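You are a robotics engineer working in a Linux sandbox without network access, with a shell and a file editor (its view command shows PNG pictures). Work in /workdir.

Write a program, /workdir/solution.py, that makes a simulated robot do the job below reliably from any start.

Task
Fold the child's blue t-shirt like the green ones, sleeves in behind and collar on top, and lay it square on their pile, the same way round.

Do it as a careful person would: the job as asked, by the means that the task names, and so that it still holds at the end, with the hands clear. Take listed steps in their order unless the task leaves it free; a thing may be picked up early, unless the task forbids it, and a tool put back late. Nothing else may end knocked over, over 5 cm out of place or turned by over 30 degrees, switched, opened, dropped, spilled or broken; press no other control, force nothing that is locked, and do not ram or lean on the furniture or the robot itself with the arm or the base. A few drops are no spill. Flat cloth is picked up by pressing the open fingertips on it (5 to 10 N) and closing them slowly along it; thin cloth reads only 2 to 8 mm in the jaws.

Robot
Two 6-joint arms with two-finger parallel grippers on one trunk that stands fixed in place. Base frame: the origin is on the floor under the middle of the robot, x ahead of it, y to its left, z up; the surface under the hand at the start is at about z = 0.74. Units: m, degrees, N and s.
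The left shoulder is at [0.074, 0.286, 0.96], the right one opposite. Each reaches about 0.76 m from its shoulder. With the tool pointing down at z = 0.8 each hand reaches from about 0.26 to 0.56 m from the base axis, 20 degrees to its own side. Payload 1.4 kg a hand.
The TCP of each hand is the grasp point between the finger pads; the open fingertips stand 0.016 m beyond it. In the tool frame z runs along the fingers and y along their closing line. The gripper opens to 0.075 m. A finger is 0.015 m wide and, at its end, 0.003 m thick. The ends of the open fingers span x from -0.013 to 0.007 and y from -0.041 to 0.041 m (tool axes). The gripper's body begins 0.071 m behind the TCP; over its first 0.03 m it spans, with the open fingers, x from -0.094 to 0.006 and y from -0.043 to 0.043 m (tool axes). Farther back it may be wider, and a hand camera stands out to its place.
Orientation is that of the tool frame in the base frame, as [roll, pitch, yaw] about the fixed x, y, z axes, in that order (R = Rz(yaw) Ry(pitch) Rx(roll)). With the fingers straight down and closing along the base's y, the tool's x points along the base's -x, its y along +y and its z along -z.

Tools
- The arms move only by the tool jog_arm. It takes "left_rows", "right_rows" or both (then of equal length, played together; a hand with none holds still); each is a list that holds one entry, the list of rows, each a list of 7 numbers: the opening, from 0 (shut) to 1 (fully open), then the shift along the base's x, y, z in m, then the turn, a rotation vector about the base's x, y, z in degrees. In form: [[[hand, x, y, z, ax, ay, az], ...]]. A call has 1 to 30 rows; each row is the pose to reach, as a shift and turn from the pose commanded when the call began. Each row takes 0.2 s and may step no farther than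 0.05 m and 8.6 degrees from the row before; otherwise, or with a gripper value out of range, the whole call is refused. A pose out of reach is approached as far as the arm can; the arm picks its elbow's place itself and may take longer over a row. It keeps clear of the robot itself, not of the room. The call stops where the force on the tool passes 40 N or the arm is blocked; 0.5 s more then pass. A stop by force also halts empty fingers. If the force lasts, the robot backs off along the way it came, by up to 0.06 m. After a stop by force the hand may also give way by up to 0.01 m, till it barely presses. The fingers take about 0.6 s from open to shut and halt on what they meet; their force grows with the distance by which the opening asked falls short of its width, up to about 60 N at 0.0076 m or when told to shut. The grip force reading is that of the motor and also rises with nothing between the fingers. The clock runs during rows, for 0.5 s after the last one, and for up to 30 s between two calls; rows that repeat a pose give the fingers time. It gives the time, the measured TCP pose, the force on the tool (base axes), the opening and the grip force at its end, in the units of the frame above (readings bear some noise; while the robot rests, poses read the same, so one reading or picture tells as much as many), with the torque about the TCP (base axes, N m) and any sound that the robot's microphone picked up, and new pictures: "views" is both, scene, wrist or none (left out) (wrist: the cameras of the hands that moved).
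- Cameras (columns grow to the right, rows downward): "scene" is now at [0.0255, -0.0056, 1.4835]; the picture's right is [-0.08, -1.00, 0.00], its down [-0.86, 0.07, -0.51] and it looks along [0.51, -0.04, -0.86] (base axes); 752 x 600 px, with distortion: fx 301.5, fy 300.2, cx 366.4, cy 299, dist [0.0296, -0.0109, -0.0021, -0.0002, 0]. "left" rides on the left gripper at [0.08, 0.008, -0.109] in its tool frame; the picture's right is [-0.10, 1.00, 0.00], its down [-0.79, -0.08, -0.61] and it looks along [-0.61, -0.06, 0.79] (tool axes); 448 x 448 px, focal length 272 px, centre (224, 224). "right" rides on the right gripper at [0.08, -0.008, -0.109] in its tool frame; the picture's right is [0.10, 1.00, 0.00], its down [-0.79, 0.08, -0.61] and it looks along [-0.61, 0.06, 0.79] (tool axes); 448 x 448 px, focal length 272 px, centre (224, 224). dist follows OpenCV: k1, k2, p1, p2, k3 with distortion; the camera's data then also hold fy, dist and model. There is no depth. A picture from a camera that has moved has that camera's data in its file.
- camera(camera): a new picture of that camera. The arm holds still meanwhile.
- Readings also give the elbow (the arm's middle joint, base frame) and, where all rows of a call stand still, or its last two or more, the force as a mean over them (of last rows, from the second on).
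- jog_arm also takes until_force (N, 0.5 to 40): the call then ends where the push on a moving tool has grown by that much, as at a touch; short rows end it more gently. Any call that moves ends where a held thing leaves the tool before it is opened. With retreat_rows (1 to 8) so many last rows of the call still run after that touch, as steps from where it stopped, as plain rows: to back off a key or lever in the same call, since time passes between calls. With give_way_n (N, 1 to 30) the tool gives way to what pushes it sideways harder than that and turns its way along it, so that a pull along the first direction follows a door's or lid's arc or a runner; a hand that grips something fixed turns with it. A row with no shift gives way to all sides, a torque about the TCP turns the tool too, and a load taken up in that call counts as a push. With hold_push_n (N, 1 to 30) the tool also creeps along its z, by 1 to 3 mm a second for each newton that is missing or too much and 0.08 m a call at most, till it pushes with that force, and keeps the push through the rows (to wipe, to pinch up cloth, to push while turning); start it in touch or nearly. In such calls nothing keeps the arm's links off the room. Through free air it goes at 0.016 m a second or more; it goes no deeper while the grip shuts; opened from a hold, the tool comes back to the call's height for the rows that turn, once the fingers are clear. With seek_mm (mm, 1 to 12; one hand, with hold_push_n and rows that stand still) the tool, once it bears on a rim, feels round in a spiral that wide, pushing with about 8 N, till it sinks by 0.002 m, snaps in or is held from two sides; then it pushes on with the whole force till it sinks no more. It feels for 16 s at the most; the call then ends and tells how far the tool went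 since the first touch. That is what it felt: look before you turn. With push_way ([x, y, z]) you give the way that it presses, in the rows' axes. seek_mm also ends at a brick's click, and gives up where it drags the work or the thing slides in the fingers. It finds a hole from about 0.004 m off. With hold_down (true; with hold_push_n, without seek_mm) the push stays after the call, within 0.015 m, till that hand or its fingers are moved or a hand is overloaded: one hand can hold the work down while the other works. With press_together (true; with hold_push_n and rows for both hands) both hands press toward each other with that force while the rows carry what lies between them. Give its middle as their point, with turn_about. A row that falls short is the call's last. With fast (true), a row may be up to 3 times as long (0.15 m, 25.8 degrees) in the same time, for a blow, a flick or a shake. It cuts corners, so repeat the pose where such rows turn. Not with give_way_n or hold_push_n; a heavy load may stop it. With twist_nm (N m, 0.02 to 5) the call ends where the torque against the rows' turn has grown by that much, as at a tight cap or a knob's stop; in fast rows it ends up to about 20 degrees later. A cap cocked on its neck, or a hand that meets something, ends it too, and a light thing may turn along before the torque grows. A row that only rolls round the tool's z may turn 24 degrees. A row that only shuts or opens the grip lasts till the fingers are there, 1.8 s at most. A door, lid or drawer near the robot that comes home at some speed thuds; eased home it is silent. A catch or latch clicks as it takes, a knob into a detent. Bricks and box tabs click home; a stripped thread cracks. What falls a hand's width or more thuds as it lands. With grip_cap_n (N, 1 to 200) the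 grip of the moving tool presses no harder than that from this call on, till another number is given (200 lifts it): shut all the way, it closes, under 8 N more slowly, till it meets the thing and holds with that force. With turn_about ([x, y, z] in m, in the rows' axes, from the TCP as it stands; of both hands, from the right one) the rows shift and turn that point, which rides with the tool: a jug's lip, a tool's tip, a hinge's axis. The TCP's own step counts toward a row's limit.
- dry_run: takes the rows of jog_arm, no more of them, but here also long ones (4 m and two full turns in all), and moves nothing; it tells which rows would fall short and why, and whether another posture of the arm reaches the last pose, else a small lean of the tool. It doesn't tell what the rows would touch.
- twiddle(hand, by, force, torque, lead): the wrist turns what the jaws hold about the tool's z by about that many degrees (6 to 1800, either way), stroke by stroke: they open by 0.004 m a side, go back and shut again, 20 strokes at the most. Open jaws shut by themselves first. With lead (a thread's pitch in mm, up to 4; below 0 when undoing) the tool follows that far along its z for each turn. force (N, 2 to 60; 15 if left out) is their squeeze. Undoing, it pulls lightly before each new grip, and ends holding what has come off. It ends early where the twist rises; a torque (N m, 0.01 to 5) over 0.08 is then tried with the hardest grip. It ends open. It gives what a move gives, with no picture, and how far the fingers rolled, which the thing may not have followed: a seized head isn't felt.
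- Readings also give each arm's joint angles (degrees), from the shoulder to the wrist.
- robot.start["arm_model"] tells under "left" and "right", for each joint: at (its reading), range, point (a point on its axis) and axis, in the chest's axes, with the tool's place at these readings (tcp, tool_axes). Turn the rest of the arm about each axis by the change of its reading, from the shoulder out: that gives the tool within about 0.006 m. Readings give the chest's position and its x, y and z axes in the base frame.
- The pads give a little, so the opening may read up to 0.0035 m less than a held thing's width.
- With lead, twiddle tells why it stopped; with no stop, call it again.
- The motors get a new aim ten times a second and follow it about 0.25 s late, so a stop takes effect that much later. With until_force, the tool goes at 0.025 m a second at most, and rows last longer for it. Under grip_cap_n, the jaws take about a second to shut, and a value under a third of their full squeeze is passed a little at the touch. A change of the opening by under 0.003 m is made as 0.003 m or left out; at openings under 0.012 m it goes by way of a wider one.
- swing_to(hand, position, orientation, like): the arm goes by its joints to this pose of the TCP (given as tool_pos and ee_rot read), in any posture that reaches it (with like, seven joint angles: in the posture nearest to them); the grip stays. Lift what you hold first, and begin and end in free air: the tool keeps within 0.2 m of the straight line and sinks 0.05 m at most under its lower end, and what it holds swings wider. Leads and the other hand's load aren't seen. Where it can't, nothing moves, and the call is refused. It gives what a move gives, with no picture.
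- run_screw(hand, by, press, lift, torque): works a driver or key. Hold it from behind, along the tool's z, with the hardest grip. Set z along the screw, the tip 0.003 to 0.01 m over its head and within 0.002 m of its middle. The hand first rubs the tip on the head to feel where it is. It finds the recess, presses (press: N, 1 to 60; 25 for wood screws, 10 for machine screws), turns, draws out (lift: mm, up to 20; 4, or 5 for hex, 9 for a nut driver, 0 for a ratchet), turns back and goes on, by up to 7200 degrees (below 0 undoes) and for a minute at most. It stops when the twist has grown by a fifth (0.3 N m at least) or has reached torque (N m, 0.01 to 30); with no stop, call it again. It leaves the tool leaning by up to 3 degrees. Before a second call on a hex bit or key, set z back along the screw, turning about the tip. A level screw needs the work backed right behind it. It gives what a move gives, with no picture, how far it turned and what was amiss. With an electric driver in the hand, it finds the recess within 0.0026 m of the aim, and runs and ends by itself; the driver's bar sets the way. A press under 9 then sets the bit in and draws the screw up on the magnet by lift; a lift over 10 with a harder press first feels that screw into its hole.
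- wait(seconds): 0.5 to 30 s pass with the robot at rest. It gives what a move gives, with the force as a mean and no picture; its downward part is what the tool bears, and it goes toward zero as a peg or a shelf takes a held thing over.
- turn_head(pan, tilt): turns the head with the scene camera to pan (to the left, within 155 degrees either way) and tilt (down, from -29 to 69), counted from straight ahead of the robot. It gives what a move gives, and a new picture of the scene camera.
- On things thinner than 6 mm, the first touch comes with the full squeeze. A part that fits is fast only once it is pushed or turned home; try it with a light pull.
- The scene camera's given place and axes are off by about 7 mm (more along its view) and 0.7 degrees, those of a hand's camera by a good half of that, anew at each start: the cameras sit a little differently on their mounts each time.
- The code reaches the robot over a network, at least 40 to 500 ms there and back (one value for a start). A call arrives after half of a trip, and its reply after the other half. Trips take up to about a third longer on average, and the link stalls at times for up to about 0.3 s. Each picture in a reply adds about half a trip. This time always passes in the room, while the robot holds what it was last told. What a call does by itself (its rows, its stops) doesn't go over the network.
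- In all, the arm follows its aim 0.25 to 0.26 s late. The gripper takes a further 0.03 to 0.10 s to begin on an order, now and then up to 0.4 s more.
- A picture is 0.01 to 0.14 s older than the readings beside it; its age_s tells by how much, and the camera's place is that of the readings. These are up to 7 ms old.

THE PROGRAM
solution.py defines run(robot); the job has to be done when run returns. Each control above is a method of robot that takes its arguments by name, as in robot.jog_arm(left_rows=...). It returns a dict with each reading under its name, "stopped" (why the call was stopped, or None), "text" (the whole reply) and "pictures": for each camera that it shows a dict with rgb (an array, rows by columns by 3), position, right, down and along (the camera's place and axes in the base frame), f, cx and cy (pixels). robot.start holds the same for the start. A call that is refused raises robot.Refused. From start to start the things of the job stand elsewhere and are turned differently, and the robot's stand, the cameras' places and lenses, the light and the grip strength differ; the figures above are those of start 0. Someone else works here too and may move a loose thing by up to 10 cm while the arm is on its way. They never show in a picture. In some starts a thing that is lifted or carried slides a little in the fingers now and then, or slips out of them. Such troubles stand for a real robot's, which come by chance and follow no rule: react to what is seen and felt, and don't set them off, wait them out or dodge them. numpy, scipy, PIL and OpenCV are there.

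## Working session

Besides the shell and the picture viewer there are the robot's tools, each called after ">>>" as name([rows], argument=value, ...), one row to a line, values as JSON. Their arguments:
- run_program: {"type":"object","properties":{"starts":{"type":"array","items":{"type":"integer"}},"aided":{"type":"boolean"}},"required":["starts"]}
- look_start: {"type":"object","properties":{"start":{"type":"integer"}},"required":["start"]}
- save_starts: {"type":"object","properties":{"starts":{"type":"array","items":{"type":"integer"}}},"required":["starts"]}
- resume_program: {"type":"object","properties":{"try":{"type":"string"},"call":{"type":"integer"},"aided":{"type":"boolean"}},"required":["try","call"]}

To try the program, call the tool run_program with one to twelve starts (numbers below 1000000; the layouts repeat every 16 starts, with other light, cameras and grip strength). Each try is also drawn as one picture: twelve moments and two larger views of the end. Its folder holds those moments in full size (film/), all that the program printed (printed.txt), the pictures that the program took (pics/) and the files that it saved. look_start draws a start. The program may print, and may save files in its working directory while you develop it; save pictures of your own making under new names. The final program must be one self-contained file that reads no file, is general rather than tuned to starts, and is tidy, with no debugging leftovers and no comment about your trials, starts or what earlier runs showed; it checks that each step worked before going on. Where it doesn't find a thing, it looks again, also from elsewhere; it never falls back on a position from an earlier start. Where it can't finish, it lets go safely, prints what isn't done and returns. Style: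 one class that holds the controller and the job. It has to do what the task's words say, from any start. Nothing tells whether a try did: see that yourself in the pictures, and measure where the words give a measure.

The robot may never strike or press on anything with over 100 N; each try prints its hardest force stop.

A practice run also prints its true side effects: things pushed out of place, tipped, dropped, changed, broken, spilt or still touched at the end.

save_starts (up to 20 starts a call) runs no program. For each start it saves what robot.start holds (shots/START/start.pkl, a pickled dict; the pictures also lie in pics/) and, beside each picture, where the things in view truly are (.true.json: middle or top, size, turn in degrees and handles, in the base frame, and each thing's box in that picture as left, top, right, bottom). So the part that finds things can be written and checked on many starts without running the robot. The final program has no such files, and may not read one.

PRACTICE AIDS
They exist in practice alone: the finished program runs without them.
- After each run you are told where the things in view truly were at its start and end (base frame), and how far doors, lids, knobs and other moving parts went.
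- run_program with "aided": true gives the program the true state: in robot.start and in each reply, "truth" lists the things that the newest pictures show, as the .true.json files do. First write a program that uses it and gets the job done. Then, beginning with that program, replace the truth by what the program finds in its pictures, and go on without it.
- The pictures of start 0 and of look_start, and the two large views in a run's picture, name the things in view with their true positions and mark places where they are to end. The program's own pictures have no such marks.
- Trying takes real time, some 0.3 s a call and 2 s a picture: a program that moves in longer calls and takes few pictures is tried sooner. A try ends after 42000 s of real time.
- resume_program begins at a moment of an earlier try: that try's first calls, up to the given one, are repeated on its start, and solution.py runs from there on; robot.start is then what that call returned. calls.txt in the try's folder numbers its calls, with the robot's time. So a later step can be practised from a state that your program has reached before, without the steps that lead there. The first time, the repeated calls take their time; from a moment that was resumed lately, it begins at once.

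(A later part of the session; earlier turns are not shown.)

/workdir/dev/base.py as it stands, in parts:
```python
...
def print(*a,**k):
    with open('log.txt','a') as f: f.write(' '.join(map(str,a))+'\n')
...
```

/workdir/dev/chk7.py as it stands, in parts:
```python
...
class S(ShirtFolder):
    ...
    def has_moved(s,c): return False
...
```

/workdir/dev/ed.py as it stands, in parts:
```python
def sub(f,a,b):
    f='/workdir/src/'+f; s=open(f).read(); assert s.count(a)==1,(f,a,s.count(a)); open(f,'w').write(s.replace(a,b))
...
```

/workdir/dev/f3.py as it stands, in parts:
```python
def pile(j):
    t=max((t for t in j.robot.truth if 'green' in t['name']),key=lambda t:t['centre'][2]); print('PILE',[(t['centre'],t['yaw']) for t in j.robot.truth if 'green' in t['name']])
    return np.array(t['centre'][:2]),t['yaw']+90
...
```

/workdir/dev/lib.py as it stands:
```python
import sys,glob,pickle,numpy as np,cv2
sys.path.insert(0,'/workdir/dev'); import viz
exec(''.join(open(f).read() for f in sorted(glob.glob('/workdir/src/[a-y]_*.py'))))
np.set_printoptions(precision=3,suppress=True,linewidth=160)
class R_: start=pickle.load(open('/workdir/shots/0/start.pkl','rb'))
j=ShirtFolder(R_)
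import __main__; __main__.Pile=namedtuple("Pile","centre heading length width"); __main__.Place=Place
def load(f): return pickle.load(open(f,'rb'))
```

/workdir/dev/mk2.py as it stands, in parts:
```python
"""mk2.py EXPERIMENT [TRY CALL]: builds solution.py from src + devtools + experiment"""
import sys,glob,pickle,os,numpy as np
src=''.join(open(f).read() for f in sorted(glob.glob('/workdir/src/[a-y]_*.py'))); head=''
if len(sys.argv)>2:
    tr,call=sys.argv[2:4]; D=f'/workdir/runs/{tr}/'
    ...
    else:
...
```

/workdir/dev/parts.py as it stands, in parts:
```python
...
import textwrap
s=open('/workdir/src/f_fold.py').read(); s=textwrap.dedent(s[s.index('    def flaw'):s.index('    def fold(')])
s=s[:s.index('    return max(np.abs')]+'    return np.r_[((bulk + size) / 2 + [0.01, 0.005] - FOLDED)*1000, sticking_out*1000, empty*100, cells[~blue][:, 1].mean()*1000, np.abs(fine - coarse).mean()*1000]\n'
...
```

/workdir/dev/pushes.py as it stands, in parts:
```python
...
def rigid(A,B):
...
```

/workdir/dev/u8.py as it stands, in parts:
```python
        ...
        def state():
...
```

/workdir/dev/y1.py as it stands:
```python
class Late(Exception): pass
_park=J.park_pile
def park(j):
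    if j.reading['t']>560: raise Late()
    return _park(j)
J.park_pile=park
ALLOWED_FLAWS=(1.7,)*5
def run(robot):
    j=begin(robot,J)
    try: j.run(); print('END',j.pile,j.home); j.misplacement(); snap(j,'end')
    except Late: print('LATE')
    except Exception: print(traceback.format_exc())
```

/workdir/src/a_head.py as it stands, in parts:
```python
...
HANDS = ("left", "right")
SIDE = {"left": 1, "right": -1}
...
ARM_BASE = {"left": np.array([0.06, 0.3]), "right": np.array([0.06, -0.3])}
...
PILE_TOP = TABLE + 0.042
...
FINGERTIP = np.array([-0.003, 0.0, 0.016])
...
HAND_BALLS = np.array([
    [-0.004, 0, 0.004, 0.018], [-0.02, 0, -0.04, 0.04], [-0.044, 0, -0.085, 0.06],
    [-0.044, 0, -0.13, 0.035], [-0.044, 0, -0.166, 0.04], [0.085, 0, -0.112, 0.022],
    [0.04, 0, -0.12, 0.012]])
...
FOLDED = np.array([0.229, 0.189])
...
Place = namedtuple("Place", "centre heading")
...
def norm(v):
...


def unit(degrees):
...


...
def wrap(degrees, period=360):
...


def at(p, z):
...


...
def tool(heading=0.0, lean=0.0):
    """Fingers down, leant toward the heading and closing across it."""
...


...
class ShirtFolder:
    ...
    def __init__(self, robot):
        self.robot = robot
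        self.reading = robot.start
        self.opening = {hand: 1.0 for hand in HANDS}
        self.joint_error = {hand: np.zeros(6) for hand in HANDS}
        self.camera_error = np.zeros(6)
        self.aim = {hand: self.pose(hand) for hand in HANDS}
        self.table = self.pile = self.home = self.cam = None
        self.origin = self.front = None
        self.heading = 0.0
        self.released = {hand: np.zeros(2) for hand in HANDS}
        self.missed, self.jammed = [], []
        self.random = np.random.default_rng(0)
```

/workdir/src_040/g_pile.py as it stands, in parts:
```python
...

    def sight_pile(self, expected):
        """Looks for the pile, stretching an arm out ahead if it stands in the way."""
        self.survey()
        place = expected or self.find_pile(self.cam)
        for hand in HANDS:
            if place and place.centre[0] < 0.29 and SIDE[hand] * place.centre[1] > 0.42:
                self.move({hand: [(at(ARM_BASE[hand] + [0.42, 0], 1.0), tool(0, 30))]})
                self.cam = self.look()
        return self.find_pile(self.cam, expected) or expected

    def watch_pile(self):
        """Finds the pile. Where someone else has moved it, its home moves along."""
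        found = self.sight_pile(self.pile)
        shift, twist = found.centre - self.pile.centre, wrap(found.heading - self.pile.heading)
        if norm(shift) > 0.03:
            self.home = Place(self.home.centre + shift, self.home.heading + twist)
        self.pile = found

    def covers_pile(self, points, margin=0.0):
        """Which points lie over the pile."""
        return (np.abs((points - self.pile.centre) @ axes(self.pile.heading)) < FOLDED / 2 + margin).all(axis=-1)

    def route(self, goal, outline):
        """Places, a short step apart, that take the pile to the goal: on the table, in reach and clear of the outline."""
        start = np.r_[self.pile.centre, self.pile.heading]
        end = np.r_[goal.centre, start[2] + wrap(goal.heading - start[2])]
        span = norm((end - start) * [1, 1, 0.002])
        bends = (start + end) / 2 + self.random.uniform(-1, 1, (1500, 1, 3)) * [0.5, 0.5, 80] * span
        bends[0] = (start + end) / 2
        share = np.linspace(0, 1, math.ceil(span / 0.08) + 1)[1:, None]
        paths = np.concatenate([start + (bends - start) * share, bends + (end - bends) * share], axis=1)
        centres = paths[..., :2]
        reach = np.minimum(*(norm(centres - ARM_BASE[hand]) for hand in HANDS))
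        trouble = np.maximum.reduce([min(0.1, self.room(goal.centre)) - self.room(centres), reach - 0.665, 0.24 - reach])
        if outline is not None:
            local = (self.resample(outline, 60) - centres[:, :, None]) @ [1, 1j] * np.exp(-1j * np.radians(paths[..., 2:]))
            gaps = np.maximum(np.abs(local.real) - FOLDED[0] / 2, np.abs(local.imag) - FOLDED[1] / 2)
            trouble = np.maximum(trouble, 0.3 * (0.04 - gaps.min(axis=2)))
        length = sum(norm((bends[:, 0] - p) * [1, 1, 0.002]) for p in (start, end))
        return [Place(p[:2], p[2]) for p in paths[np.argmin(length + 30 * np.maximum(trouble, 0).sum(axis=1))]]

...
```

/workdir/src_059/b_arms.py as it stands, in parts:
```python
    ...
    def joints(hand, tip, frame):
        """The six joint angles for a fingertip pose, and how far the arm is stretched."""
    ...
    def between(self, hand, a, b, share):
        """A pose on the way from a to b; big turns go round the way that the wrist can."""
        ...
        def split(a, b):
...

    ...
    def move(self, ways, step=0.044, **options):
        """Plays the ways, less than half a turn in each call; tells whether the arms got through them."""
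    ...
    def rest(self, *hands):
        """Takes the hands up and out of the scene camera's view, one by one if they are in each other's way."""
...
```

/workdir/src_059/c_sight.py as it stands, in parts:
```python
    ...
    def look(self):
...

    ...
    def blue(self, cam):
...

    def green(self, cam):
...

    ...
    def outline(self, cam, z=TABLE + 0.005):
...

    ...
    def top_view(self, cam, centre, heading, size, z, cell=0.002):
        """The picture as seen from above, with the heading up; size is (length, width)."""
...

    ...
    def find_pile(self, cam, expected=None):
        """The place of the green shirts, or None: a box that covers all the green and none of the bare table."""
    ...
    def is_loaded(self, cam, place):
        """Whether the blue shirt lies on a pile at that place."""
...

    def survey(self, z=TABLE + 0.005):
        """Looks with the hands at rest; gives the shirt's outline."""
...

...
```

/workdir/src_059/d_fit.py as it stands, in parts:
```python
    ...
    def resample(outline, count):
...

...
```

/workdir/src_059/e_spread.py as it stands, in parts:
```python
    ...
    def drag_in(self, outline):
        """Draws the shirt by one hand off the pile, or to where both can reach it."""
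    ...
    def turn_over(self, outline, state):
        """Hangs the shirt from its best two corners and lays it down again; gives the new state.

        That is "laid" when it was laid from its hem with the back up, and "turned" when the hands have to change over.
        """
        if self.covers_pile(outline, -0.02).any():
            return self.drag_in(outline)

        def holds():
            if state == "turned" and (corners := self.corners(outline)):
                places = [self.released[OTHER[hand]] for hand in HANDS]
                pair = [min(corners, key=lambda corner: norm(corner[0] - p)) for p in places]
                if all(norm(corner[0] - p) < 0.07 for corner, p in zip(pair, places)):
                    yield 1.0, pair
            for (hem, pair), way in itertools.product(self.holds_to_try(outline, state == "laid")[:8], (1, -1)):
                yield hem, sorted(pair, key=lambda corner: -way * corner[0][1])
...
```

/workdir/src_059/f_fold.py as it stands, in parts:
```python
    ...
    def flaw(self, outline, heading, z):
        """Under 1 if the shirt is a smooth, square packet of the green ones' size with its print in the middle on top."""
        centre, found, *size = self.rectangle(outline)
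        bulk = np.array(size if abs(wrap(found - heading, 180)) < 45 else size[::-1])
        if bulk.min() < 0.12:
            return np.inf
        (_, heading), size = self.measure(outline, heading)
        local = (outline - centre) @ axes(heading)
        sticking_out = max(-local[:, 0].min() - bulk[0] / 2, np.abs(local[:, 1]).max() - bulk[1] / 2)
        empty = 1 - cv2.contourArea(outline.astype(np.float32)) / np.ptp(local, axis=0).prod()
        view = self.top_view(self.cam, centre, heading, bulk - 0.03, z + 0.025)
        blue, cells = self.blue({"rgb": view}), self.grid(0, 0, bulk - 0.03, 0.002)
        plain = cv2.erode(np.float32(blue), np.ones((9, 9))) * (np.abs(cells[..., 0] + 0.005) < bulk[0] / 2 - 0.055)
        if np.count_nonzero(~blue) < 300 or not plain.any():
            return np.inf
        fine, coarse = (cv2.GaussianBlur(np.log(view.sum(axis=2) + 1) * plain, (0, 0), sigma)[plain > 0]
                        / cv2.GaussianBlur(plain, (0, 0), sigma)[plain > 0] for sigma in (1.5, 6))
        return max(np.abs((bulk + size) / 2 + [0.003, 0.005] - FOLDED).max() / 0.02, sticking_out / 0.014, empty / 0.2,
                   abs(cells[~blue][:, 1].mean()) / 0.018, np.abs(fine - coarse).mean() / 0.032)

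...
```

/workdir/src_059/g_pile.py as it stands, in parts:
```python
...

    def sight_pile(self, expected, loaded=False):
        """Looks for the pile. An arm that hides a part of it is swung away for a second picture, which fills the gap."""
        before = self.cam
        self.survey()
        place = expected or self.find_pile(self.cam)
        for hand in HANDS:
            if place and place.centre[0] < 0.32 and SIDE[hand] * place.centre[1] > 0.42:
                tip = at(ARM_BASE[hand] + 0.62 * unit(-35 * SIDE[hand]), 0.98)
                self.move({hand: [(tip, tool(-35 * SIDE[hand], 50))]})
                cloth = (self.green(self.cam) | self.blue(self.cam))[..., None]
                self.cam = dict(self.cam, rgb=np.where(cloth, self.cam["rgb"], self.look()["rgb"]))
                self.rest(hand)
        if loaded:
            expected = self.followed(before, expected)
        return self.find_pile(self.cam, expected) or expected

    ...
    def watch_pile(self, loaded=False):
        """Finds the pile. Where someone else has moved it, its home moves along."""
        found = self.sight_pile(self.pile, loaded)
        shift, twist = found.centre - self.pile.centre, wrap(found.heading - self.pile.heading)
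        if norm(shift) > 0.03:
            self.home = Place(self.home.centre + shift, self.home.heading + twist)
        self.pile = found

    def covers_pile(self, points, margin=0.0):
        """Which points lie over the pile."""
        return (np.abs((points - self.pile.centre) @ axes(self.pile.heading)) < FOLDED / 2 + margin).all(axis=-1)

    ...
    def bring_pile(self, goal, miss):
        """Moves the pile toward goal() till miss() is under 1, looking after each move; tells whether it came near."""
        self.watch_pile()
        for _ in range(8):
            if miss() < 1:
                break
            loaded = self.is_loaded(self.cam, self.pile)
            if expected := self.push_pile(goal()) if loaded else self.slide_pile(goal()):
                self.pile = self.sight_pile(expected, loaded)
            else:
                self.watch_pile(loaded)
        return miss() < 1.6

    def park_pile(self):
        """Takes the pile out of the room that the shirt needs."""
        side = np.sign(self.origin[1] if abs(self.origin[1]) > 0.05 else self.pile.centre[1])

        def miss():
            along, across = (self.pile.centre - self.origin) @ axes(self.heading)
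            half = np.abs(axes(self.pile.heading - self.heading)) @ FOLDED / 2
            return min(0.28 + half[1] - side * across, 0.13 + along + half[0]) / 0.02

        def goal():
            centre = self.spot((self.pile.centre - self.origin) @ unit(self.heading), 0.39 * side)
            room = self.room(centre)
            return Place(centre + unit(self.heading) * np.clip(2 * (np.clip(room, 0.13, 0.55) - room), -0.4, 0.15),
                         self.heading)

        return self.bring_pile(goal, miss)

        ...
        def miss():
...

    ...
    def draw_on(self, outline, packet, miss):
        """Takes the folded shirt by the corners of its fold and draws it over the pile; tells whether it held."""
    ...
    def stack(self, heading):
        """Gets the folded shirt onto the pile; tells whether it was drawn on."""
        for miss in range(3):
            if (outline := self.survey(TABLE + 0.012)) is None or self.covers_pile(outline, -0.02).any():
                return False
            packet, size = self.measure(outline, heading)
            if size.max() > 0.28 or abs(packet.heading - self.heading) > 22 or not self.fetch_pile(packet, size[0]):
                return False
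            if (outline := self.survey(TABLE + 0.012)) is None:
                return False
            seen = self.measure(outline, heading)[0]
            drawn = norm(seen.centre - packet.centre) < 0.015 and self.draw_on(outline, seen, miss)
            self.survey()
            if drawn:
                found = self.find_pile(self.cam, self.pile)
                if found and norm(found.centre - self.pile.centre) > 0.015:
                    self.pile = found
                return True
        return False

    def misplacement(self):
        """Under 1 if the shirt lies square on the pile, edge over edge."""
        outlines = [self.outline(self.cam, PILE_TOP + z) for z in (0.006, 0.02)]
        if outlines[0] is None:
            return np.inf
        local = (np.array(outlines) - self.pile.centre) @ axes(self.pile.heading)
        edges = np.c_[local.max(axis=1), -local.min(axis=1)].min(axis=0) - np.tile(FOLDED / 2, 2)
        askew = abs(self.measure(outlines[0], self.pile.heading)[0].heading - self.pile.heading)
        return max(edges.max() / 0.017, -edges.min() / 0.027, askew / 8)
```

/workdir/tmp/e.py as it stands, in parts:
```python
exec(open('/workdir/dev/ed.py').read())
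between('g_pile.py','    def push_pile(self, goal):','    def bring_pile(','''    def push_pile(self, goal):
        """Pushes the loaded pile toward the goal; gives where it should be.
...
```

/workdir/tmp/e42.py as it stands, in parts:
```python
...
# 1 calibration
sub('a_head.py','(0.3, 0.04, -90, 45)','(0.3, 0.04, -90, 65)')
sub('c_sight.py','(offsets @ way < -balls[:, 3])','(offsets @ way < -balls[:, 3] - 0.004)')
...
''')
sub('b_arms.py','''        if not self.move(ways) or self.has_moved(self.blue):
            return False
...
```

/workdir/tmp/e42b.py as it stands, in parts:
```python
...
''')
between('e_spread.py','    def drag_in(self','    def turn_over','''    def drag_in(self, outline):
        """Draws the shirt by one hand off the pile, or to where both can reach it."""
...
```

View /workdir/tmp/r.png

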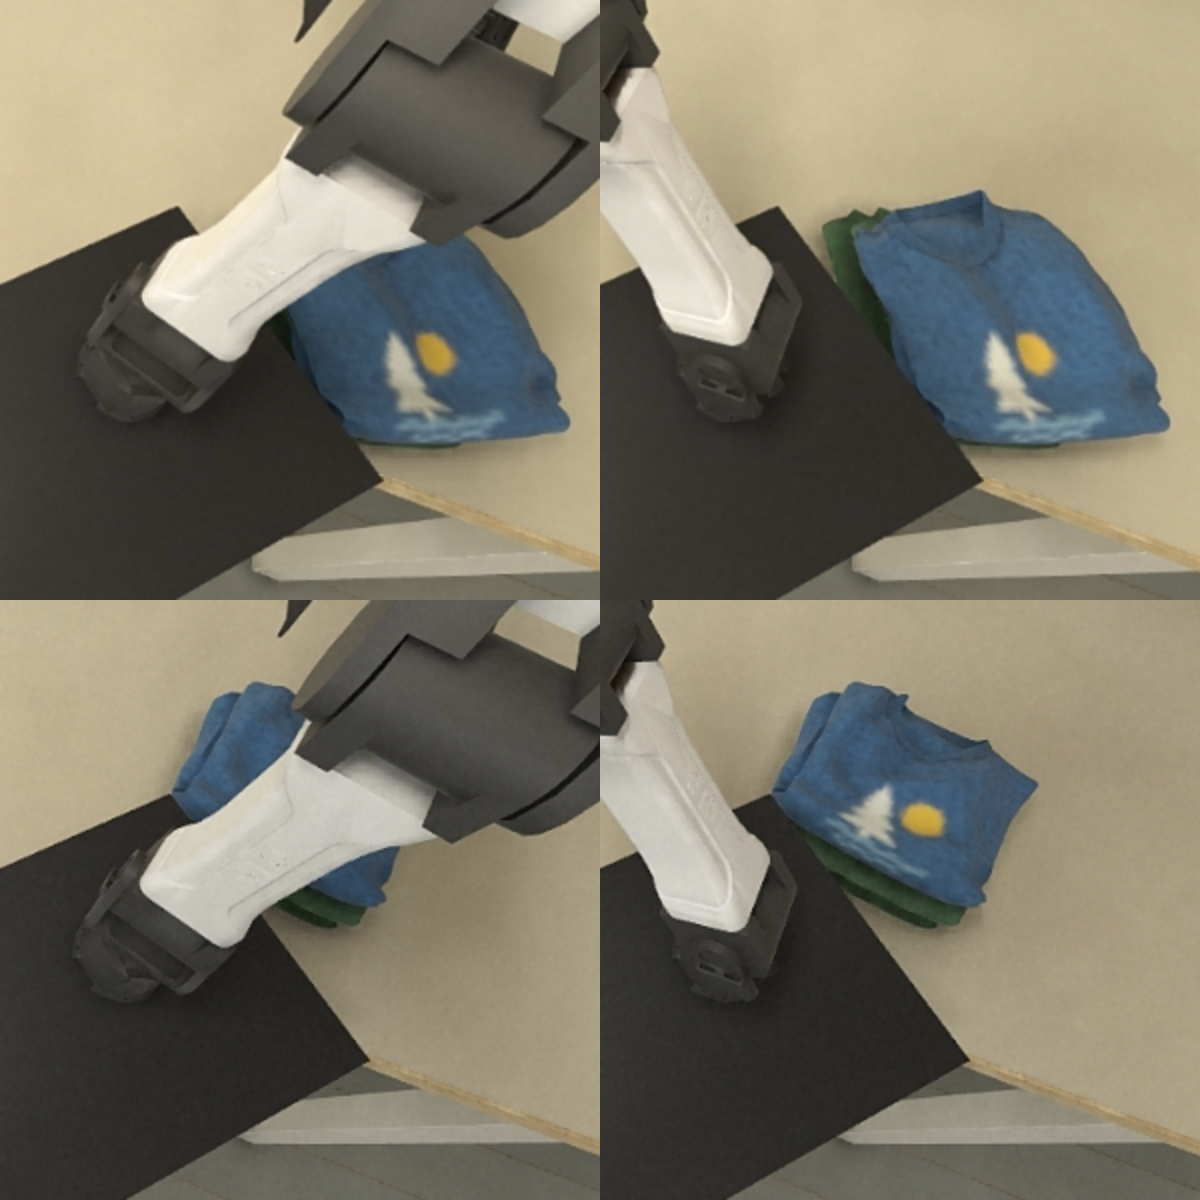

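```bash
cd /workdir; cat > /tmp/e2.py <<'EOF'
exec(open('/workdir/dev/ed.py').read())
between('g_pile.py','    def sight_pile(','    def covers_pile(','''    def sight_pile(self, expected):
        """Looks for the pile. An arm that hides a part of it is swung away for a second picture, which fills the gap."""
        self.survey()
        place = expected or self.find_pile(self.cam)
        for hand in HANDS:
            if place and place.centre[0] < 0.32 and SIDE[hand] * place.centre[1] > 0.42:
                tip = at(ARM_BASE[hand] + 0.62 * unit(-35 * SIDE[hand]), 0.98)
                self.move({hand: [(tip, tool(-35 * SIDE[hand], 50))]})
                cloth = (self.green(self.cam) | self.blue(self.cam))[..., None]
                self.cam = dict(self.cam, rgb=np.where(cloth, self.cam["rgb"], self.look()["rgb"]))
                self.rest(hand)
        return self.follow_cargo(expected) or self.find_pile(self.cam, expected) or expected

    def blue_over(self, place):
        """The blue that shows on and around a pile at that place."""
        return self.blue({"rgb": self.top_view(self.cam, *place, FOLDED + 0.06, PILE_TOP + 0.018, 0.004)})

    def follow_cargo(self, expected):
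        """Where the pile has gone, to judge by the shirt that was laid on it; None if that doesn't ride on it."""
        def mismatch(place):
            return np.mean(self.blue_over(place) ^ self.cargo) + abs(place.heading - expected.heading) / 3000

        if self.cargo is None or (outline := self.outline(self.cam, PILE_TOP + 0.018)) is None:
            return None
        best = Place(self.resample(outline, 100).mean(axis=0), expected.heading)
        for shift, twists in ((0.015, range(-90, 91, 10)), (0.008, (-5, 0, 5)), (0.004, (-3, 0, 3)), (0.002, (-1, 0, 1))):
            best = min((Place(best.centre + [x, y], best.heading + twist)
                        for x, y in itertools.product((-shift, 0, shift), repeat=2) for twist in twists), key=mismatch)
        self.last_mismatch = mismatch(best)
        return best if mismatch(best) < 0.2 else None

    def watch_pile(self):
        """Finds the pile. Where someone else has moved it, its home moves along."""
        found = self.sight_pile(self.pile)
        shift, twist = found.centre - self.pile.centre, wrap(found.heading - self.pile.heading)
        if norm(shift) > 0.03:
            self.home = Place(self.home.centre + shift, self.home.heading + twist)
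        self.pile = found

''')
between('g_pile.py','        for _ in range(8):\n            if miss() < 1:','    def park_pile(','''        for moves in range(8):
            if miss() < 1 + 0.1 * max(moves - 2, 0):
                break
            if expected := (self.push_pile if self.is_loaded(self.cam, self.pile) else self.slide_pile)(goal()):
                self.pile = self.sight_pile(expected)
            else:
                self.watch_pile()
        return miss() < 1.6

''')
sub('g_pile.py','''                    self.pile = found
                return True''','''                    self.pile = found
                self.cargo = self.blue_over(self.pile)
                return True''')
sub('b_arms.py','self.table = self.pile = self.home = self.cam = None','self.table = self.pile = self.home = self.cargo = self.cam = None')
sub('e_spread.py','''        if self.covers_pile(outline, -0.02).any():
            return self.drag_in(outline)
''','''        self.cargo = None
        if self.covers_pile(outline, -0.02).any():
            return self.drag_in(outline)
''')
EOF
python /tmp/e2.py; cat > dev/follow2.py <<'EOF'
import sys,glob,re,ast,time; exec(open('/workdir/dev/lib.py').read())
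exec(open('/workdir/dev/pushes.py').read().split('for run in')[0].split('\n',2)[2])
for run in sys.argv[1:]:
  for d in sorted(glob.glob(f'/workdir/runs/{run}_*')):
    pics=[]; pend=None; j.cargo=None
    def cam(a,b):
        C=[load(f) for n,_,_ in pics[a:b] for f in glob.glob(f'{d}/p{n:03d}_*')]
        if not C: return None
        c=C[0]
        for e in C[1:]: c=dict(c,rgb=np.where((j.green(c)|j.blue(c))[...,None],c['rgb'],e['rgb']))
        return c
    for l in open(d+'/log.txt'):
        if m:=re.match(r'\s+pic(\d+) truth (\[\[.*?\]\]) \S+ \S+ (.*)',l): pics.append((int(m[1]),np.array(ast.literal_eval(m[2])),ast.literal_eval(m[3])))
        elif l.startswith('STACK  True'):
            j.cam=cam(len(pics)-1,len(pics)); K0=pics[-1][1]; P0=seen
            if j.cam is not None: j.cargo=j.blue_over(Place(*seen))
        elif l.startswith('PUSH_PILE') and len(place(l))==2: pend=(place(l)[1],len(pics))
        elif l.startswith('SIGHT_PILE'):
            if pend and j.cargo is not None:
                exp,k=pend; pend=None; j.cam=cam(k,len(pics))
                if j.cam is None: continue
                r,tt,res=rigid(K0,pics[-1][1]); e=r*complex(*P0[0])+tt; h=P0[1]+np.degrees(np.angle(r)); G=pics[-1][2]
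                f=j.follow_cargo(Place(exp[0],h+7))
                E=lambda p,e,h: np.round([(p[0][0]-e.real)*1e3,(p[0][1]-e.imag)*1e3,wrap(p[1]-h)]).astype(int)
                print(d[-12:],pics[-1][0],np.round([e.real,e.imag],2),'old',E(place(l)[0],e,h),'follow',f and E(f,e,h),round(j.last_mismatch,3),'res',round(res*1e3),'| vs green truth',f and E(f,complex(*G[0][0]),G[0][1]) if G else '')
            seen=place(l)[0] if place(l) else None
EOF
python dev/follow2.py 058 059 | cut -c1-170
```

```text
058_start200 63 [ 0.46 -0.5 ] old [ 6 -6  0] follow [-1  3  4] 0.064 res 0 | vs green truth [0 4 3]
058_start200 65 [ 0.45 -0.56] old [ 3 -5  0] follow [-2  5  2] 0.056 res 1 | vs green truth [-2  4  2]
058_start200 67 [ 0.46 -0.54] old [ 1 -9  3] follow [-3  2  2] 0.047 res 0 | vs green truth [-3  2  2]
058_start200 69 [ 0.47 -0.49] old [  1 -14   0] follow [-5  3  3] 0.049 res 1 | vs green truth [-6  2  3]
058_start202 63 [ 0.37 -0.02] old [4 1 2] follow [1 2 0] 0.018 res 1 | vs green truth 
058_start202 65 [ 0.42 -0.46] old [14 -4  0] follow [7 1 2] 0.043 res 1 | vs green truth [0 4 3]
058_start204 57 [ 0.37 -0.39] old [11 -8  0] follow [5 1 2] 0.028 res 1 | vs green truth [1 6 1]
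058_start205 61 [0.41 0.39] old [4 2 0] follow [-2  1 -3] 0.041 res 1 | vs green truth [-1 12 -3]
058_start208 63 [ 0.47 -0.48] old [6 3 2] follow [-7  3  4] 0.068 res 1 | vs green truth [-8  0  3]
058_start208 65 [ 0.48 -0.51] old [ 2 -1  1] follow [-7  2  3] 0.063 res 1 | vs green truth [-9  0  2]
058_start209 78 [ 0.52 -0.69] old [-1 64 12] follow [ 3 10  1] 0.039 res 0 | vs green truth [8 4 3]
058_start209 80 [ 0.54 -0.75] old [-1 67 12] follow [ 1 13  2] 0.046 res 1 | vs green truth [ 20 -48  -6]
058_start211 68 [ 0.42 -0.15] old [ 8 -2 -2] follow [0 0 0] 0.026 res 1 | vs green truth 
058_start211 70 [ 0.5  -0.32] old [-4 19  5] follow [-3 -2  2] 0.03 res 1 | vs green truth [-5 -8  2]
058_start211 72 [ 0.5  -0.36] old [-1 22  6] follow [-5 -2  1] 0.035 res 2 | vs green truth [-8 -9  1]
058_start211 74 [ 0.5  -0.38] old [-1 24  8] follow [-7 -2  0] 0.038 res 2 | vs green truth [-9 -9  0]
058_start211 76 [ 0.51 -0.31] old [ 0  9 13] follow [-7 -3  0] 0.038 res 2 | vs green truth [-11  -5  -1]
058_start211 80 [ 0.51 -0.4 ] old [ 0  8 13] follow [-7 -2  0] 0.038 res 2 | vs green truth [-9 -6 -1]
058_start212 72 [ 0.44 -0.4 ] old [ 9 -7 -1] follow [ 1 -3  1] 0.044 res 1 | vs green truth [1 0 2]
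058_start213 74 [0.54 0.62] old [ 2 -5  1] follow [ 1  0 -1] 0.048 res 1 | vs green truth [ 0 13 -3]
058_start214 61 [ 0.39 -0.06] old [10 -6  1] follow [2 2 1] 0.023 res 1 | vs green truth 
058_start214 63 [ 0.48 -0.4 ] old [ 9 12 12] follow [3 3 1] 0.036 res 1 | vs green truth [-1  1  0]
058_start214 65 [ 0.48 -0.42] old [10 12 12] follow [2 1 1] 0.038 res 1 | vs green truth [-2 -1  0]
058_start229 73 [0.53 0.49] old [ 3  3 -1] follow [-4  4  1] 0.063 res 1 | vs green truth [-7 11  1]
058_start229 75 [0.53 0.6 ] old [4 3 1] follow [-2  3 -2] 0.049 res 1 | vs green truth [-3 10 -4]
059_start220 63 [ 0.43 -0.18] old [12  2  1] follow [0 3 0] 0.039 res 1 | vs green truth 
059_start220 65 [ 0.45 -0.2 ] old [11 -3  0] follow [0 4 0] 0.035 res 1 | vs green truth 
059_start220 67 [ 0.48 -0.27] old [12 -4  0] follow [2 2 1] 0.035 res 1 | vs green truth 
059_start220 69 [ 0.49 -0.38] old [ 5 -7 -1] follow [-2  1  1] 0.031 res 1 | vs green truth [-3  4  1]
059_start220 71 [ 0.46 -0.51] old [ 5 -7 -1] follow [-1  2  1] 0.035 res 1 | vs green truth [-2  5  1]
059_start220 73 [ 0.52 -0.43] old [ 1 -4 -1] follow [-3  1  1] 0.038 res 3 | vs green truth [0 6 1]
059_start221 68 [ 0.45 -0.15] old [10  6  2] follow [5 4 0] 0.042 res 1 | vs green truth 
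059_start221 70 [ 0.51 -0.22] old [11 -3  2] follow [1 4 0] 0.033 res 1 | vs green truth 
059_start227 58 [ 0.41 -0.09] old [5 0 5] follow [0 1 0] 0.026 res 0 | vs green truth 
059_start227 60 [ 0.5  -0.33] old [ 3 -4  1] follow [-3  0  0] 0.039 res 0 | vs green truth [-7 -2  0]
059_start227 62 [ 0.51 -0.37] old [ 3 -3  0] follow [-4  0 -1] 0.042 res 0 | vs green truth [-8 -1 -1]
059_start227 64 [ 0.51 -0.32] old [ 3 -8  4] follow [-4  0  1] 0.03 res 1 | vs green truth [-9  1  2]
059_start230 63 [ 0.43 -0.3 ] old [14 -3  0] follow [6 1 0] 0.044 res 1 | vs green truth [5 6 1]
059_start230 65 [ 0.49 -0.46] old [15  3  5] follow [7 3 2] 0.055 res 1 | vs green truth [7 6 3]
059_start230 67 [ 0.48 -0.42] old [13 -7  5] follow [3 4 1] 0.057 res 1 | vs green truth [3 7 2]
059_start230 69 [ 0.48 -0.41] old [12 -6  6] follow [2 4 2] 0.06 res 1 | vs green truth [3 8 3]
059_start230 71 [ 0.48 -0.41] old [12 -8  6] follow [3 4 1] 0.059 res 1 | vs green truth [3 9 1]
059_start241 76 [ 0.33 -0.33] old [-111  -23   -3] follow [0 0 0] 0.012 res 0 | vs green truth [7 5 1]
059_start241 79 [ 0.36 -0.62] old [ 8 29 -2] follow [4 6 0] 0.035 res 1 | vs green truth 
059_start241 82 [ 0.1  -0.61] old [18 17  6] follow [4 4 0] 0.028 res 1 | vs green truth 
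059_start241 85 [ 0.08 -0.6 ] old [18 13  6] follow [4 2 0] 0.028 res 1 | vs green truth 
059_start241 88 [ 0.06 -0.59] old [17 10  6] follow [4 3 1] 0.032 res 1 | vs green truth 
059_start241 91 [ 0.05 -0.59] old [13 -3 13] follow [4 1 1] 0.03 res 1 | vs green truth 
059_start241 94 [ 0.03 -0.59] old [15 -3 15] follow [4 2 1] 0.033 res 1 | vs green truth 
059_start241 97 [ 0.07 -0.59] old [13  1 12] follow [3 2 0] 0.03 res 1 | vs green truth 
059_start241 102 [ 0.04 -0.59] old [15  1 15] follow [4 2 0] 0.03 res 1 | vs green truth 
059_start241 105 [ 0.02 -0.59] old [ 25  36 -90] follow [3 1 1] 0.032 res 1 | vs green truth 
059_start241 108 [ 0.23 -0.61] old [ -3  -4 -91] follow [3 5 1] 0.032 res 1 | vs green truth 
059_start241 111 [ 0.13 -0.64] old [  1 -11 -96] follow [6 1 0] 0.045 res 1 | vs green truth 
059_start241 114 [ 0.17 -0.61] old [  6 -12 -98] follow [ 6 -1  2] 0.052 res 1 | vs green truth 
059_start241 117 [ 0.17 -0.61] old [  6 -12 -98] follow [ 6 -3  1] 0.053 res 1 | vs green truth 
059_start241 120 [ 0.17 -0.61] old [  8 -12 -97] follow [ 7 -1  1] 0.054 res 1 | vs green truth 
059_start241 123 [ 0.17 -0.61] old [  7 -14 -98] follow [ 7 -1  1] 0.054 res 1 | vs green truth 
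059_start245 67 [0.53 0.24] old [ 2 11  1] follow [2 6 0] 0.045 res 0 | vs green truth 
059_start245 69 [ 0.68 -0.04] old [11 14 -2] follow [-4 12  1] 0.085 res 1 | vs green truth 
059_start257 77 [ 0.49 -0.7 ] old [ 3 46  6] follow [-1 10  0] 0.045 res 1 | vs green truth [9 9 0]
059_start257 79 [ 0.52 -0.74] old [-1 46  6] follow [3 7 2] 0.042 res 1 | vs green truth [14  8  2]
059_start261 73 [0.54 0.26] old [ 5  6 -1] follow [-1  2  0] 0.04 res 1 | vs green truth 
059_start261 75 [0.53 0.24] old [ 3  4 -1] follow [-1  2  1] 0.051 res 1 | vs green truth 
059_start261 77 [0.53 0.2 ] old [1 2 2] follow [-3  4  0] 0.061 res 1 | vs green truth 
059_start261 79 [ 0.68 -0.03] old [12  6 -2] follow [-8  3  3] 0.096 res 1 | vs green truth 
059_start273 76 [ 0.34 -0.4 ] old [ 4 -4  0] follow [-4  2  0] 0.036 res 1 | vs green truth [7 4 0]
059_start273 79 [ 0.21 -0.57] old [ 9  7 -3] follow [ 0 13 -1] 0.11 res 2 | vs green truth 
059_start273 82 [ 0.23 -0.56] old [ 7  7 -4] follow [-2 13  0] 0.105 res 1 | vs green truth 
059_start273 85 [ 0.13 -0.61] old [ 5  4 -6] follow [-1 10 -1] 0.08 res 1 | vs green truth 
059_start277 74 [0.57 0.23] old [ 3 13  1] follow [-2  4 -1] 0.052 res 1 | vs green truth 
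059_start277 76 [0.57 0.19] old [1 8 2] follow [-2  3  0] 0.063 res 0 | vs green truth 
059_start277 78 [ 0.69 -0.03] old [17  6 -2] follow [-4  6  3] 0.076 res 1 | vs green truth 
059_start289 80 [ 0.33 -0.35] old [13 -5  4] follow [-2  0 -1] 0.021 res 1 | vs green truth [ 3  4 -1]
059_start289 83 [ 0.18 -0.54] old [ 6  0 -3] follow [ 0 10 -2] 0.128 res 1 | vs green truth 
059_start289 86 [ 0.25 -0.54] old [ 3  0 -2] follow [-2 11 -3] 0.093 res 1 | vs green truth 
059_start289 89 [ 0.18 -0.58] old [ -1 -10  -4] follow [ 2  5 -1] 0.068 res 1 | vs green truth 
059_start289 92 [ 0.14 -0.61] old [ 0 -5 -3] follow [-1  9 -1] 0.077 res 1 | vs green truth 
059_start289 95 [ 0.16 -0.6 ] old [ 0 -6 -2] follow [2 6 0] 0.073 res 1 | vs green truth 
059_start293 97 [0.35 0.19] old [ 6 -3 -4] follow [0 1 1] 0.02 res 1 | vs green truth [-2  5  1]
059_start293 99 [0.34 0.25] old [ 6 -2 -2] follow [-1  2  0] 0.029 res 0 | vs green truth [-5  5  0]
059_start293 101 [ 0.67 -0.06] old [13 11  0] follow [-3  3  3] 0.061 res 1 | vs green truth Traceback (most recent call last):
  File "/tmp/e2.py", line 56, in <module>
    sub('b_arms.py','self.table = self.pile = self.home = self.cam = None','self.table = self.pile = self.home = self.cargo = self.cam = None')
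    ~~~^^^^^^^^^^^^^^^^^^^^^^^^^^^^^^^^^^^^^^^^^^^^^^^^^^^^^^^^^^^^^^^^^^^^^^^^^^^^^^^^^^^^^^^^^^^^^^^^^^^^^^^^^^^^^^^^^^^^^^^^^^^^^^^^^^^^^^^^
  File "<string>", line 2, in sub
AssertionError: ('/workdir/src/b_arms.py', 'self.table = self.pile = self.home = self.cam = None', 0)
```

```bash
cd /workdir; cat > /tmp/e3.py <<'EOF'
exec(open('/workdir/dev/ed.py').read())
sub('a_head.py','self.table = self.pile = self.home = self.cam = None','self.table = self.pile = self.home = self.cargo = self.cam = None')
sub('e_spread.py','''        if self.covers_pile(outline, -0.02).any():
            return self.drag_in(outline)
''','''        self.cargo = None
        if self.covers_pile(outline, -0.02).any():
            return self.drag_in(outline)
''')
sub('g_pile.py','        self.last_mismatch = mismatch(best)\n','')
between('g_pile.py','            drawn = norm(seen','        return False\n\n    def misplacement','''            if norm(seen.centre - packet.centre) < 0.015 and self.draw_on(outline, seen, miss):
                moved = self.has_moved(self.green)
                self.survey()
                if moved:
                    self.pile = self.find_pile(self.cam, self.pile) or self.pile
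                self.cargo = self.blue_over(self.pile)
                return True
''')
sub('f_fold.py','''        return max(np.abs((bulk + size) / 2 + [0.003, 0.005] - FOLDED).max() / 0.02, sticking_out / 0.014, empty / 0.2,
                   abs(cells[~blue][:, 1].mean()) / 0.018, np.abs(fine - coarse).mean() / 0.032)''','''        flank = 0.015 * abs(centre @ unit(heading + 90))
        return max(np.abs((bulk + size) / 2 + [0.003, 0.005 - flank] - FOLDED).max() / 0.02, sticking_out / 0.014,
                   empty / 0.2, abs(cells[~blue][:, 1].mean()) / 0.018, np.abs(fine - coarse).mean() / 0.032)''')
sub('g_pile.py','for z in (0.006, 0.02)]','for z in (0.005, 0.018)]')
EOF
python /tmp/e3.py; grep -n "cargo" src/*.py; cat dev/chk7.py; python dev/chk7.py 1 5 2>&1 | tail -40
```

```text
src/a_head.py:132:        self.table = self.pile = self.home = self.cargo = self.cam = None
src/e_spread.py:160:        self.cargo = None
src/g_pile.py:15:        return self.follow_cargo(expected) or self.find_pile(self.cam, expected) or expected
src/g_pile.py:21:    def follow_cargo(self, expected):
src/g_pile.py:24:            return np.mean(self.blue_over(place) ^ self.cargo) + abs(place.heading - expected.heading) / 3000
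src/g_pile.py:26:        if self.cargo is None or (outline := self.outline(self.cam, PILE_TOP + 0.018)) is None:
src/g_pile.py:264:                self.cargo = self.blue_over(self.pile)
"""kinematic check of every motion with made-up outlines"""
import sys,time; sys.path.insert(0,'/workdir/dev'); from lib import *; import mock
PILES=[(0.497,-0.509),(0.137,-0.625),(0.497,-0.482),(0.537,-0.32),(0.49,-0.297),(0.67,-0.06),(0.505,-0.413),(0.48,-0.357),(0.503,-0.494),(0.462,-0.37),(0.451,-0.463),(0.421,-0.469),(0.536,-0.441),(0.538,-0.224),(0.424,-0.464),(0.498,-0.471)]
H=[-76,-134,-81,-96,-93,-16,-108,-86,-92,-86,-85,-88,-117,-66,-77,-72]
class S(ShirtFolder):
    O=None; top=False
    def has_moved(s,c): return False
    def find_pile(s,c,e=None): return e
    def followed(s,b,e): return e
    def choose_push(s,g): r=super().choose_push(g); print('   ',r and (r.face,r.style,round(r.aside,3),s.pushing_way(*r)[0])); return r
    def outline(s,c,z=0): return s.O
    def plan_hold(s,a,b): return super().plan_hold(s.O if s.real else np.array([[0.1,-.5],[.9,-.5],[.9,.5],[.1,.5]]),a,b)
    def is_loaded(s,c,p): return s.top
    def move(s,ways,step=0.044,**k):
        rows=s.rows(ways,step); c=min(s.clearance(r) for r in rows); sl=min(s.slack(h,*r[h][:2]) for r in rows for h in r)
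        if c<0 or sl<-1: print('   BAD',[sys._getframe(k).f_code.co_name for k in(1,2,3)],round(c,3),round(sl),[(h,v[0].round(2)) for h,v in min(rows,key=s.clearance if c<0 else lambda r:min(s.slack(h,*r[h][:2]) for h in r)).items()])
        return super().move(ways,step)
    def slide_pile(s,*a): r=super().slide_pile(*a); print('   slide',a[1:],r and (r.centre,round(r.heading))); return r
    def push_pile(s,*a): t=time.time(); r=super().push_pile(*a); print('   push',r and (r.centre,round(r.heading)),round(time.time()-t,1)); return r
mock.base.slack=lambda *a:0
for lay in map(int,sys.argv[1:]):
    pic=load([f for f in sorted(glob.glob('/workdir/runs/0[45][026]_*/p001*')) if int(f.split('start')[1].split('/')[0])%16==lay][-1])
    r=mock.Robot(0,lambda s,c:pic); s=S(r); s.O=j.outline(pic); s.survey(); s.table=j.find_table(pic,s.O.mean(axis=0)); s.choose_workplace()
    s.home=s.pile=Place(np.array(PILES[lay]),H[lay]+90.); print('LAYOUT',lay,s.origin,s.heading); print(' park',s.park_pile()); s.survey()
    s.O=s.resample(np.array([s.spot(*p) for p in ((0.19,0.094),(0.41,0.094),(0.41,-0.094),(0.19,-0.094))]),400); print(' stack',s.stack(s.heading))
    s.top=True; print(' return',s.return_pile(),s.home,round(r.st['t']))
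LAYOUT 1 [ 0.322 -0.35 ] 27.300000000000004
 park True
   slide () (array([ 0.351, -0.335]), 27)
   BAD ['carry', 'draw_on', 'stack'] -0.0 4 [('left', array([ 0.24, -0.31,  0.79])), ('right', array([ 0.3 , -0.44,  0.79]))]
   BAD ['let_go', 'draw_on', 'stack'] -0.0 5 [('left', array([ 0.24, -0.3 ,  0.8 ])), ('right', array([ 0.31, -0.45,  0.8 ]))]
 stack True
    (2, Style(facing=180, lean=-10, cost=0.3), np.float64(0.044), 'right')
   push (array([ 0.308, -0.35 ]), 8) 1.3
    (3, Style(facing=180, lean=-10, cost=0.3), np.float64(0.051), 'right')
   push (array([ 0.146, -0.63 ]), -58) 1.0
 return True Place(centre=array([ 0.137, -0.625]), heading=-44.0) 95
LAYOUT 5 [0.315 0.28 ] -21.840000000000003
   slide () (array([0.631, 0.437]), 59)
   slide () (array([0.541, 0.61 ]), -22)
 park True
   slide () (array([0.346, 0.268]), -22)
   BAD ['let_go', 'draw_on', 'stack'] -0.0 17 [('left', array([0.29, 0.39, 0.8 ])), ('right', array([0.22, 0.21, 0.8 ]))]
 stack True
    (3, Style(facing=180, lean=-10, cost=0.3), np.float64(-0.056), 'left')
   push (array([0.353, 0.148]), 18) 3.8
    (1, Style(facing=180, lean=-10, cost=0.3), np.float64(-0.056), 'left')
   push (array([0.335, 0.178]), 33) 4.5
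    (3, Style(facing=0, lean=37, cost=0.9), np.float64(-0.026), 'left')
   BAD ['push_pile', 'push_pile', 'bring_pile'] -0.0 12 [('left', array([0.25, 0.28, 0.82]))]
   push (array([ 0.67, -0.06]), 67) 2.3
 return True Place(centre=array([ 0.67, -0.06]), heading=74.0) 123
```

```bash
cd /workdir; for s in 245 261 277 293; do echo == $s; grep -E '^push_pile' runs/059_start$s/log.txt | tail -9 | cut -c22-130; done
```

```text
== 245
=2034 |l [0.516 0.388 0.824] e[0 0 2] F[-9 -3  0] w74.5
=2045 |l [0.512 0.355 0.753] e[ 1  1 -1] F[1 0 0] w74.5
=2090 |l [0.485 0.293 0.749] e[-3  4 -4] F[-2  0  0] w74.5
=2140 |l [0.479 0.225 0.759] e[2 3 3] F[2 2 1] w74.5
=2197 |l [0.49  0.154 0.761] e[10  1  9] F[-3  3  5] w74.5
=2266 |l [0.509 0.086 0.762] e[14  1 19] F[-1  3  5] w74.4
=2329 |l [0.536 0.023 0.763] e[13  1 21] F[-6  6  6] w74.4
=2394 |l [ 0.574 -0.032  0.765] e[11  1 23] F[-9  7  6] w74.5
=2414 |l [ 0.537 -0.017  0.837] e[-1  2 -5] F[ 1  0 -1] w74.5
== 261
=1963 |l [0.487 0.342 0.824] e[1 3 2] F[ 2 -1  2] w74.5
=1969 |l [0.485 0.306 0.751] e[-2  2 -3] F[ 3  2 -2] w74.5
=2003 |l [0.477 0.249 0.758] e[2 5 3] F[2 2 0] w74.5
=2042 |l [0.483 0.189 0.759] e[10  6  7] F[0 3 2] w74.5
=2084 |l [0.494 0.128 0.762] e[12  4 10] F[-1  3  4] w74.5
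=2131 |l [0.517 0.065 0.764] e[18 -1 22] F[0 2 6] w74.5
=2183 |l [0.544 0.01  0.766] e[17 -2 24] F[-3  2  1] w74.5
=2237 |l [ 0.58  -0.038  0.766] e[15 -2 24] F[-9  8  7] w74.5
=2255 |l [ 0.538 -0.02   0.839] e[-1  1 -3] F[ 0  0 -4] w74.5
== 277
=2605 |l [0.534 0.337 0.822] e[-1  1  0] F[3 1 0] w75.0
=2618 |l [0.535 0.302 0.749] e[-1  1 -5] F[ 6  3 -1] w75.0
=2679 |l [0.521 0.25  0.751] e[ 0  3 -5] F[ 3  2 -2] w75.0
=2744 |l [0.513 0.195 0.752] e[-2  4 -4] F[ 6  2 -3] w75.0
=2804 |l [0.515 0.139 0.751] e[-3  4 -5] F[ 1  0 -1] w75.0
=2858 |l [0.531 0.082 0.76 ] e[1 3 4] F[-4  2  0] w75.0
=2908 |l [0.561 0.027 0.762] e[10  0 14] F[-4  2  4] w75.0
=2953 |l [ 0.593 -0.022  0.765] e[13 -1 23] F[-8  7  6] w74.8
=2965 |l [ 0.555 -0.002  0.837] e[ 0  3 -5] F[ 2 -1 -4] w75.0
== 293
=3827 |l [0.277 0.363 0.823] e[-1  1  1] F[0 2 1] w75.0
=3836 |l [0.287 0.329 0.756] e[-1  0  2] F[ 1  3 -3] w75.0
=3882 |l [0.315 0.257 0.756] e[5 4 4] F[-1  2  3] w75.0
=3927 |l [0.352 0.181 0.757] e[10  2  9] F[-3  4  7] w75.0
=3969 |l [0.399 0.111 0.757] e[14 -1 14] F[-3  3  6] w75.0
=4008 |l [0.448 0.05  0.76 ] e[12 -2 18] F[-5  4  5] w75.0
=4046 |l [ 0.508 -0.006  0.761] e[12 -5 19] F[0 1 4] w75.0
=4082 |l [ 0.573 -0.051  0.763] e[ 9 -8 21] F[-3  2  4] w75.0
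=4088 |l [ 0.534 -0.031  0.836] e[-1  1 -6] F[-3  3 -2] w75.0
```

```bash
cd /workdir; ls runs/059_start277 | grep -v '^p[0-9]'; tail -22 runs/059_start277/calls.txt | cut -c1-260; cat > /tmp/s.py <<'EOF'
exec(open('/workdir/dev/lib.py').read())
for s in (277,293):
    f=open(f'/workdir/runs/059_start{s}/state.pkl','rb'); S=[]
    while f.peek(1): S.append(pickle.load(f))
    for t,d in S[-22:]:
        tip,fr=d['aim']['left']
        if tip[2]<0.78: print(s,round(t,1),tip,'lean',round(np.degrees(np.arccos(-fr[2,2]))),'cam z',round((tip+fr@(HAND_BALLS[5,:3]-FINGERTIP))[2]-tip[2],3),j.joints('left',tip,fr)[0].round(), round(fr[2,1],3))
    print(d['joint_error'])
EOF
python /tmp/s.py
```

```text
calls.txt
film
film.png
log.txt
pics
printed.txt
solution.py
state.pkl
242 495.4 s jog_arm
243 498.5 s jog_arm
244 501.7 s jog_arm
245 504.8 s jog_arm
246 506.6 s jog_arm
247 510.6 s jog_arm
248 510.7 s camera
249 515.4 s camera
250 520.2 s camera
251 524.8 s camera
252 529.6 s camera
253 534.4 s camera
254 534.7 s camera
255 539.4 s camera
256 544.4 s camera
257 549.1 s camera
258 553.8 s camera
259 558.5 s camera
260 563.1 s camera
261 567.8 s camera
262 572.7 s camera
263 573.0 s camera
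277 495.4 [0.518 0.135 0.756] lean 47 cam z 0.023 [-10.  43. 108.  -4. -35.  40.] -0.0
277 498.5 [0.53  0.08  0.756] lean 47 cam z 0.023 [-19.  44. 106. -12. -24.  24.] -0.0
277 501.7 [0.551 0.027 0.748] lean 47 cam z 0.023 [-26.  51.  97. -13. -12.  11.] -0.0
277 504.8 [ 0.58  -0.021  0.742] lean 47 cam z 0.023 [-31.  59.  80.  -7.  -1.   1.] -0.0
{'left': array([ 0.408,  0.355, -0.565,  0.842, -0.105,  1.801]), 'right': array([ 0.045,  0.025, -0.076, -0.201,  0.33 , -0.987])}
293 672.6 [0.414 0.098 0.756] lean 10 cam z 0.141 [-38.  54.  77.  55.   8.  51.] -0.0
293 674.0 [0.418 0.111 0.756] lean 10 cam z 0.141 [-36.  53.  78.  55.   8.  50.] -0.0
293 675.4 [0.42  0.125 0.756] lean 10 cam z 0.141 [-34.  52.  79.  55.   8.  49.] -0.0
293 676.8 [0.422 0.138 0.756] lean 10 cam z 0.141 [-32.  52.  81.  54.   8.  48.] -0.0
293 678.2 [0.424 0.152 0.755] lean 10 cam z 0.141 [-30.  51.  82.  54.   7.  48.] -0.0
293 679.6 [0.424 0.166 0.756] lean 10 cam z 0.141 [-28.  51.  83.  53.   7.  47.] -0.0
293 698.3 [0.288 0.329 0.754] lean 47 cam z 0.023 [ 33.  25. 139.  32. -45. 113.] -0.0
293 702.3 [0.31  0.252 0.752] lean 47 cam z 0.023 [ 13.  17. 154.  -5. -46.  72.] -0.0
293 706.4 [0.342 0.18  0.748] lean 47 cam z 0.023 [ -8.  22. 157. -34. -33.  37.] -0.0
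293 710.5 [0.385 0.112 0.743] lean 47 cam z 0.023 [-23.  29. 147. -40. -18.  17.] -0.0
293 714.5 [0.436 0.052 0.742] lean 47 cam z 0.023 [-32.  37. 130. -33.  -6.   6.] -0.0
293 718.6 [ 0.496 -0.001  0.742] lean 47 cam z 0.023 [-35.  46. 108. -21.   3.  -3.] -0.0
293 722.6 [ 0.563 -0.044  0.742] lean 47 cam z 0.023 [-37.  60.  80.  -5.  10.  -9.] -0.0
{'left': array([ 0.275,  0.465, -0.697,  1.093, -0.163,  2.416]), 'right': array([ 0.048,  0.042, -0.061,  0.095, -0.199, -0.849])}
```

```bash
cd /workdir; sed -i '/^ALLOWED_FLAWS/d; s/>560/>1000/' dev/y1.py; cat dev/hdr.py dev/y1.py > dev/_e.py; python dev/mk2.py _e.py; python -c "import solution"; find runs -path '*05[2-7]_*' -name '*.png' -path '*pics*' -delete; du -sh runs
```

```text
3.3G	runs
```

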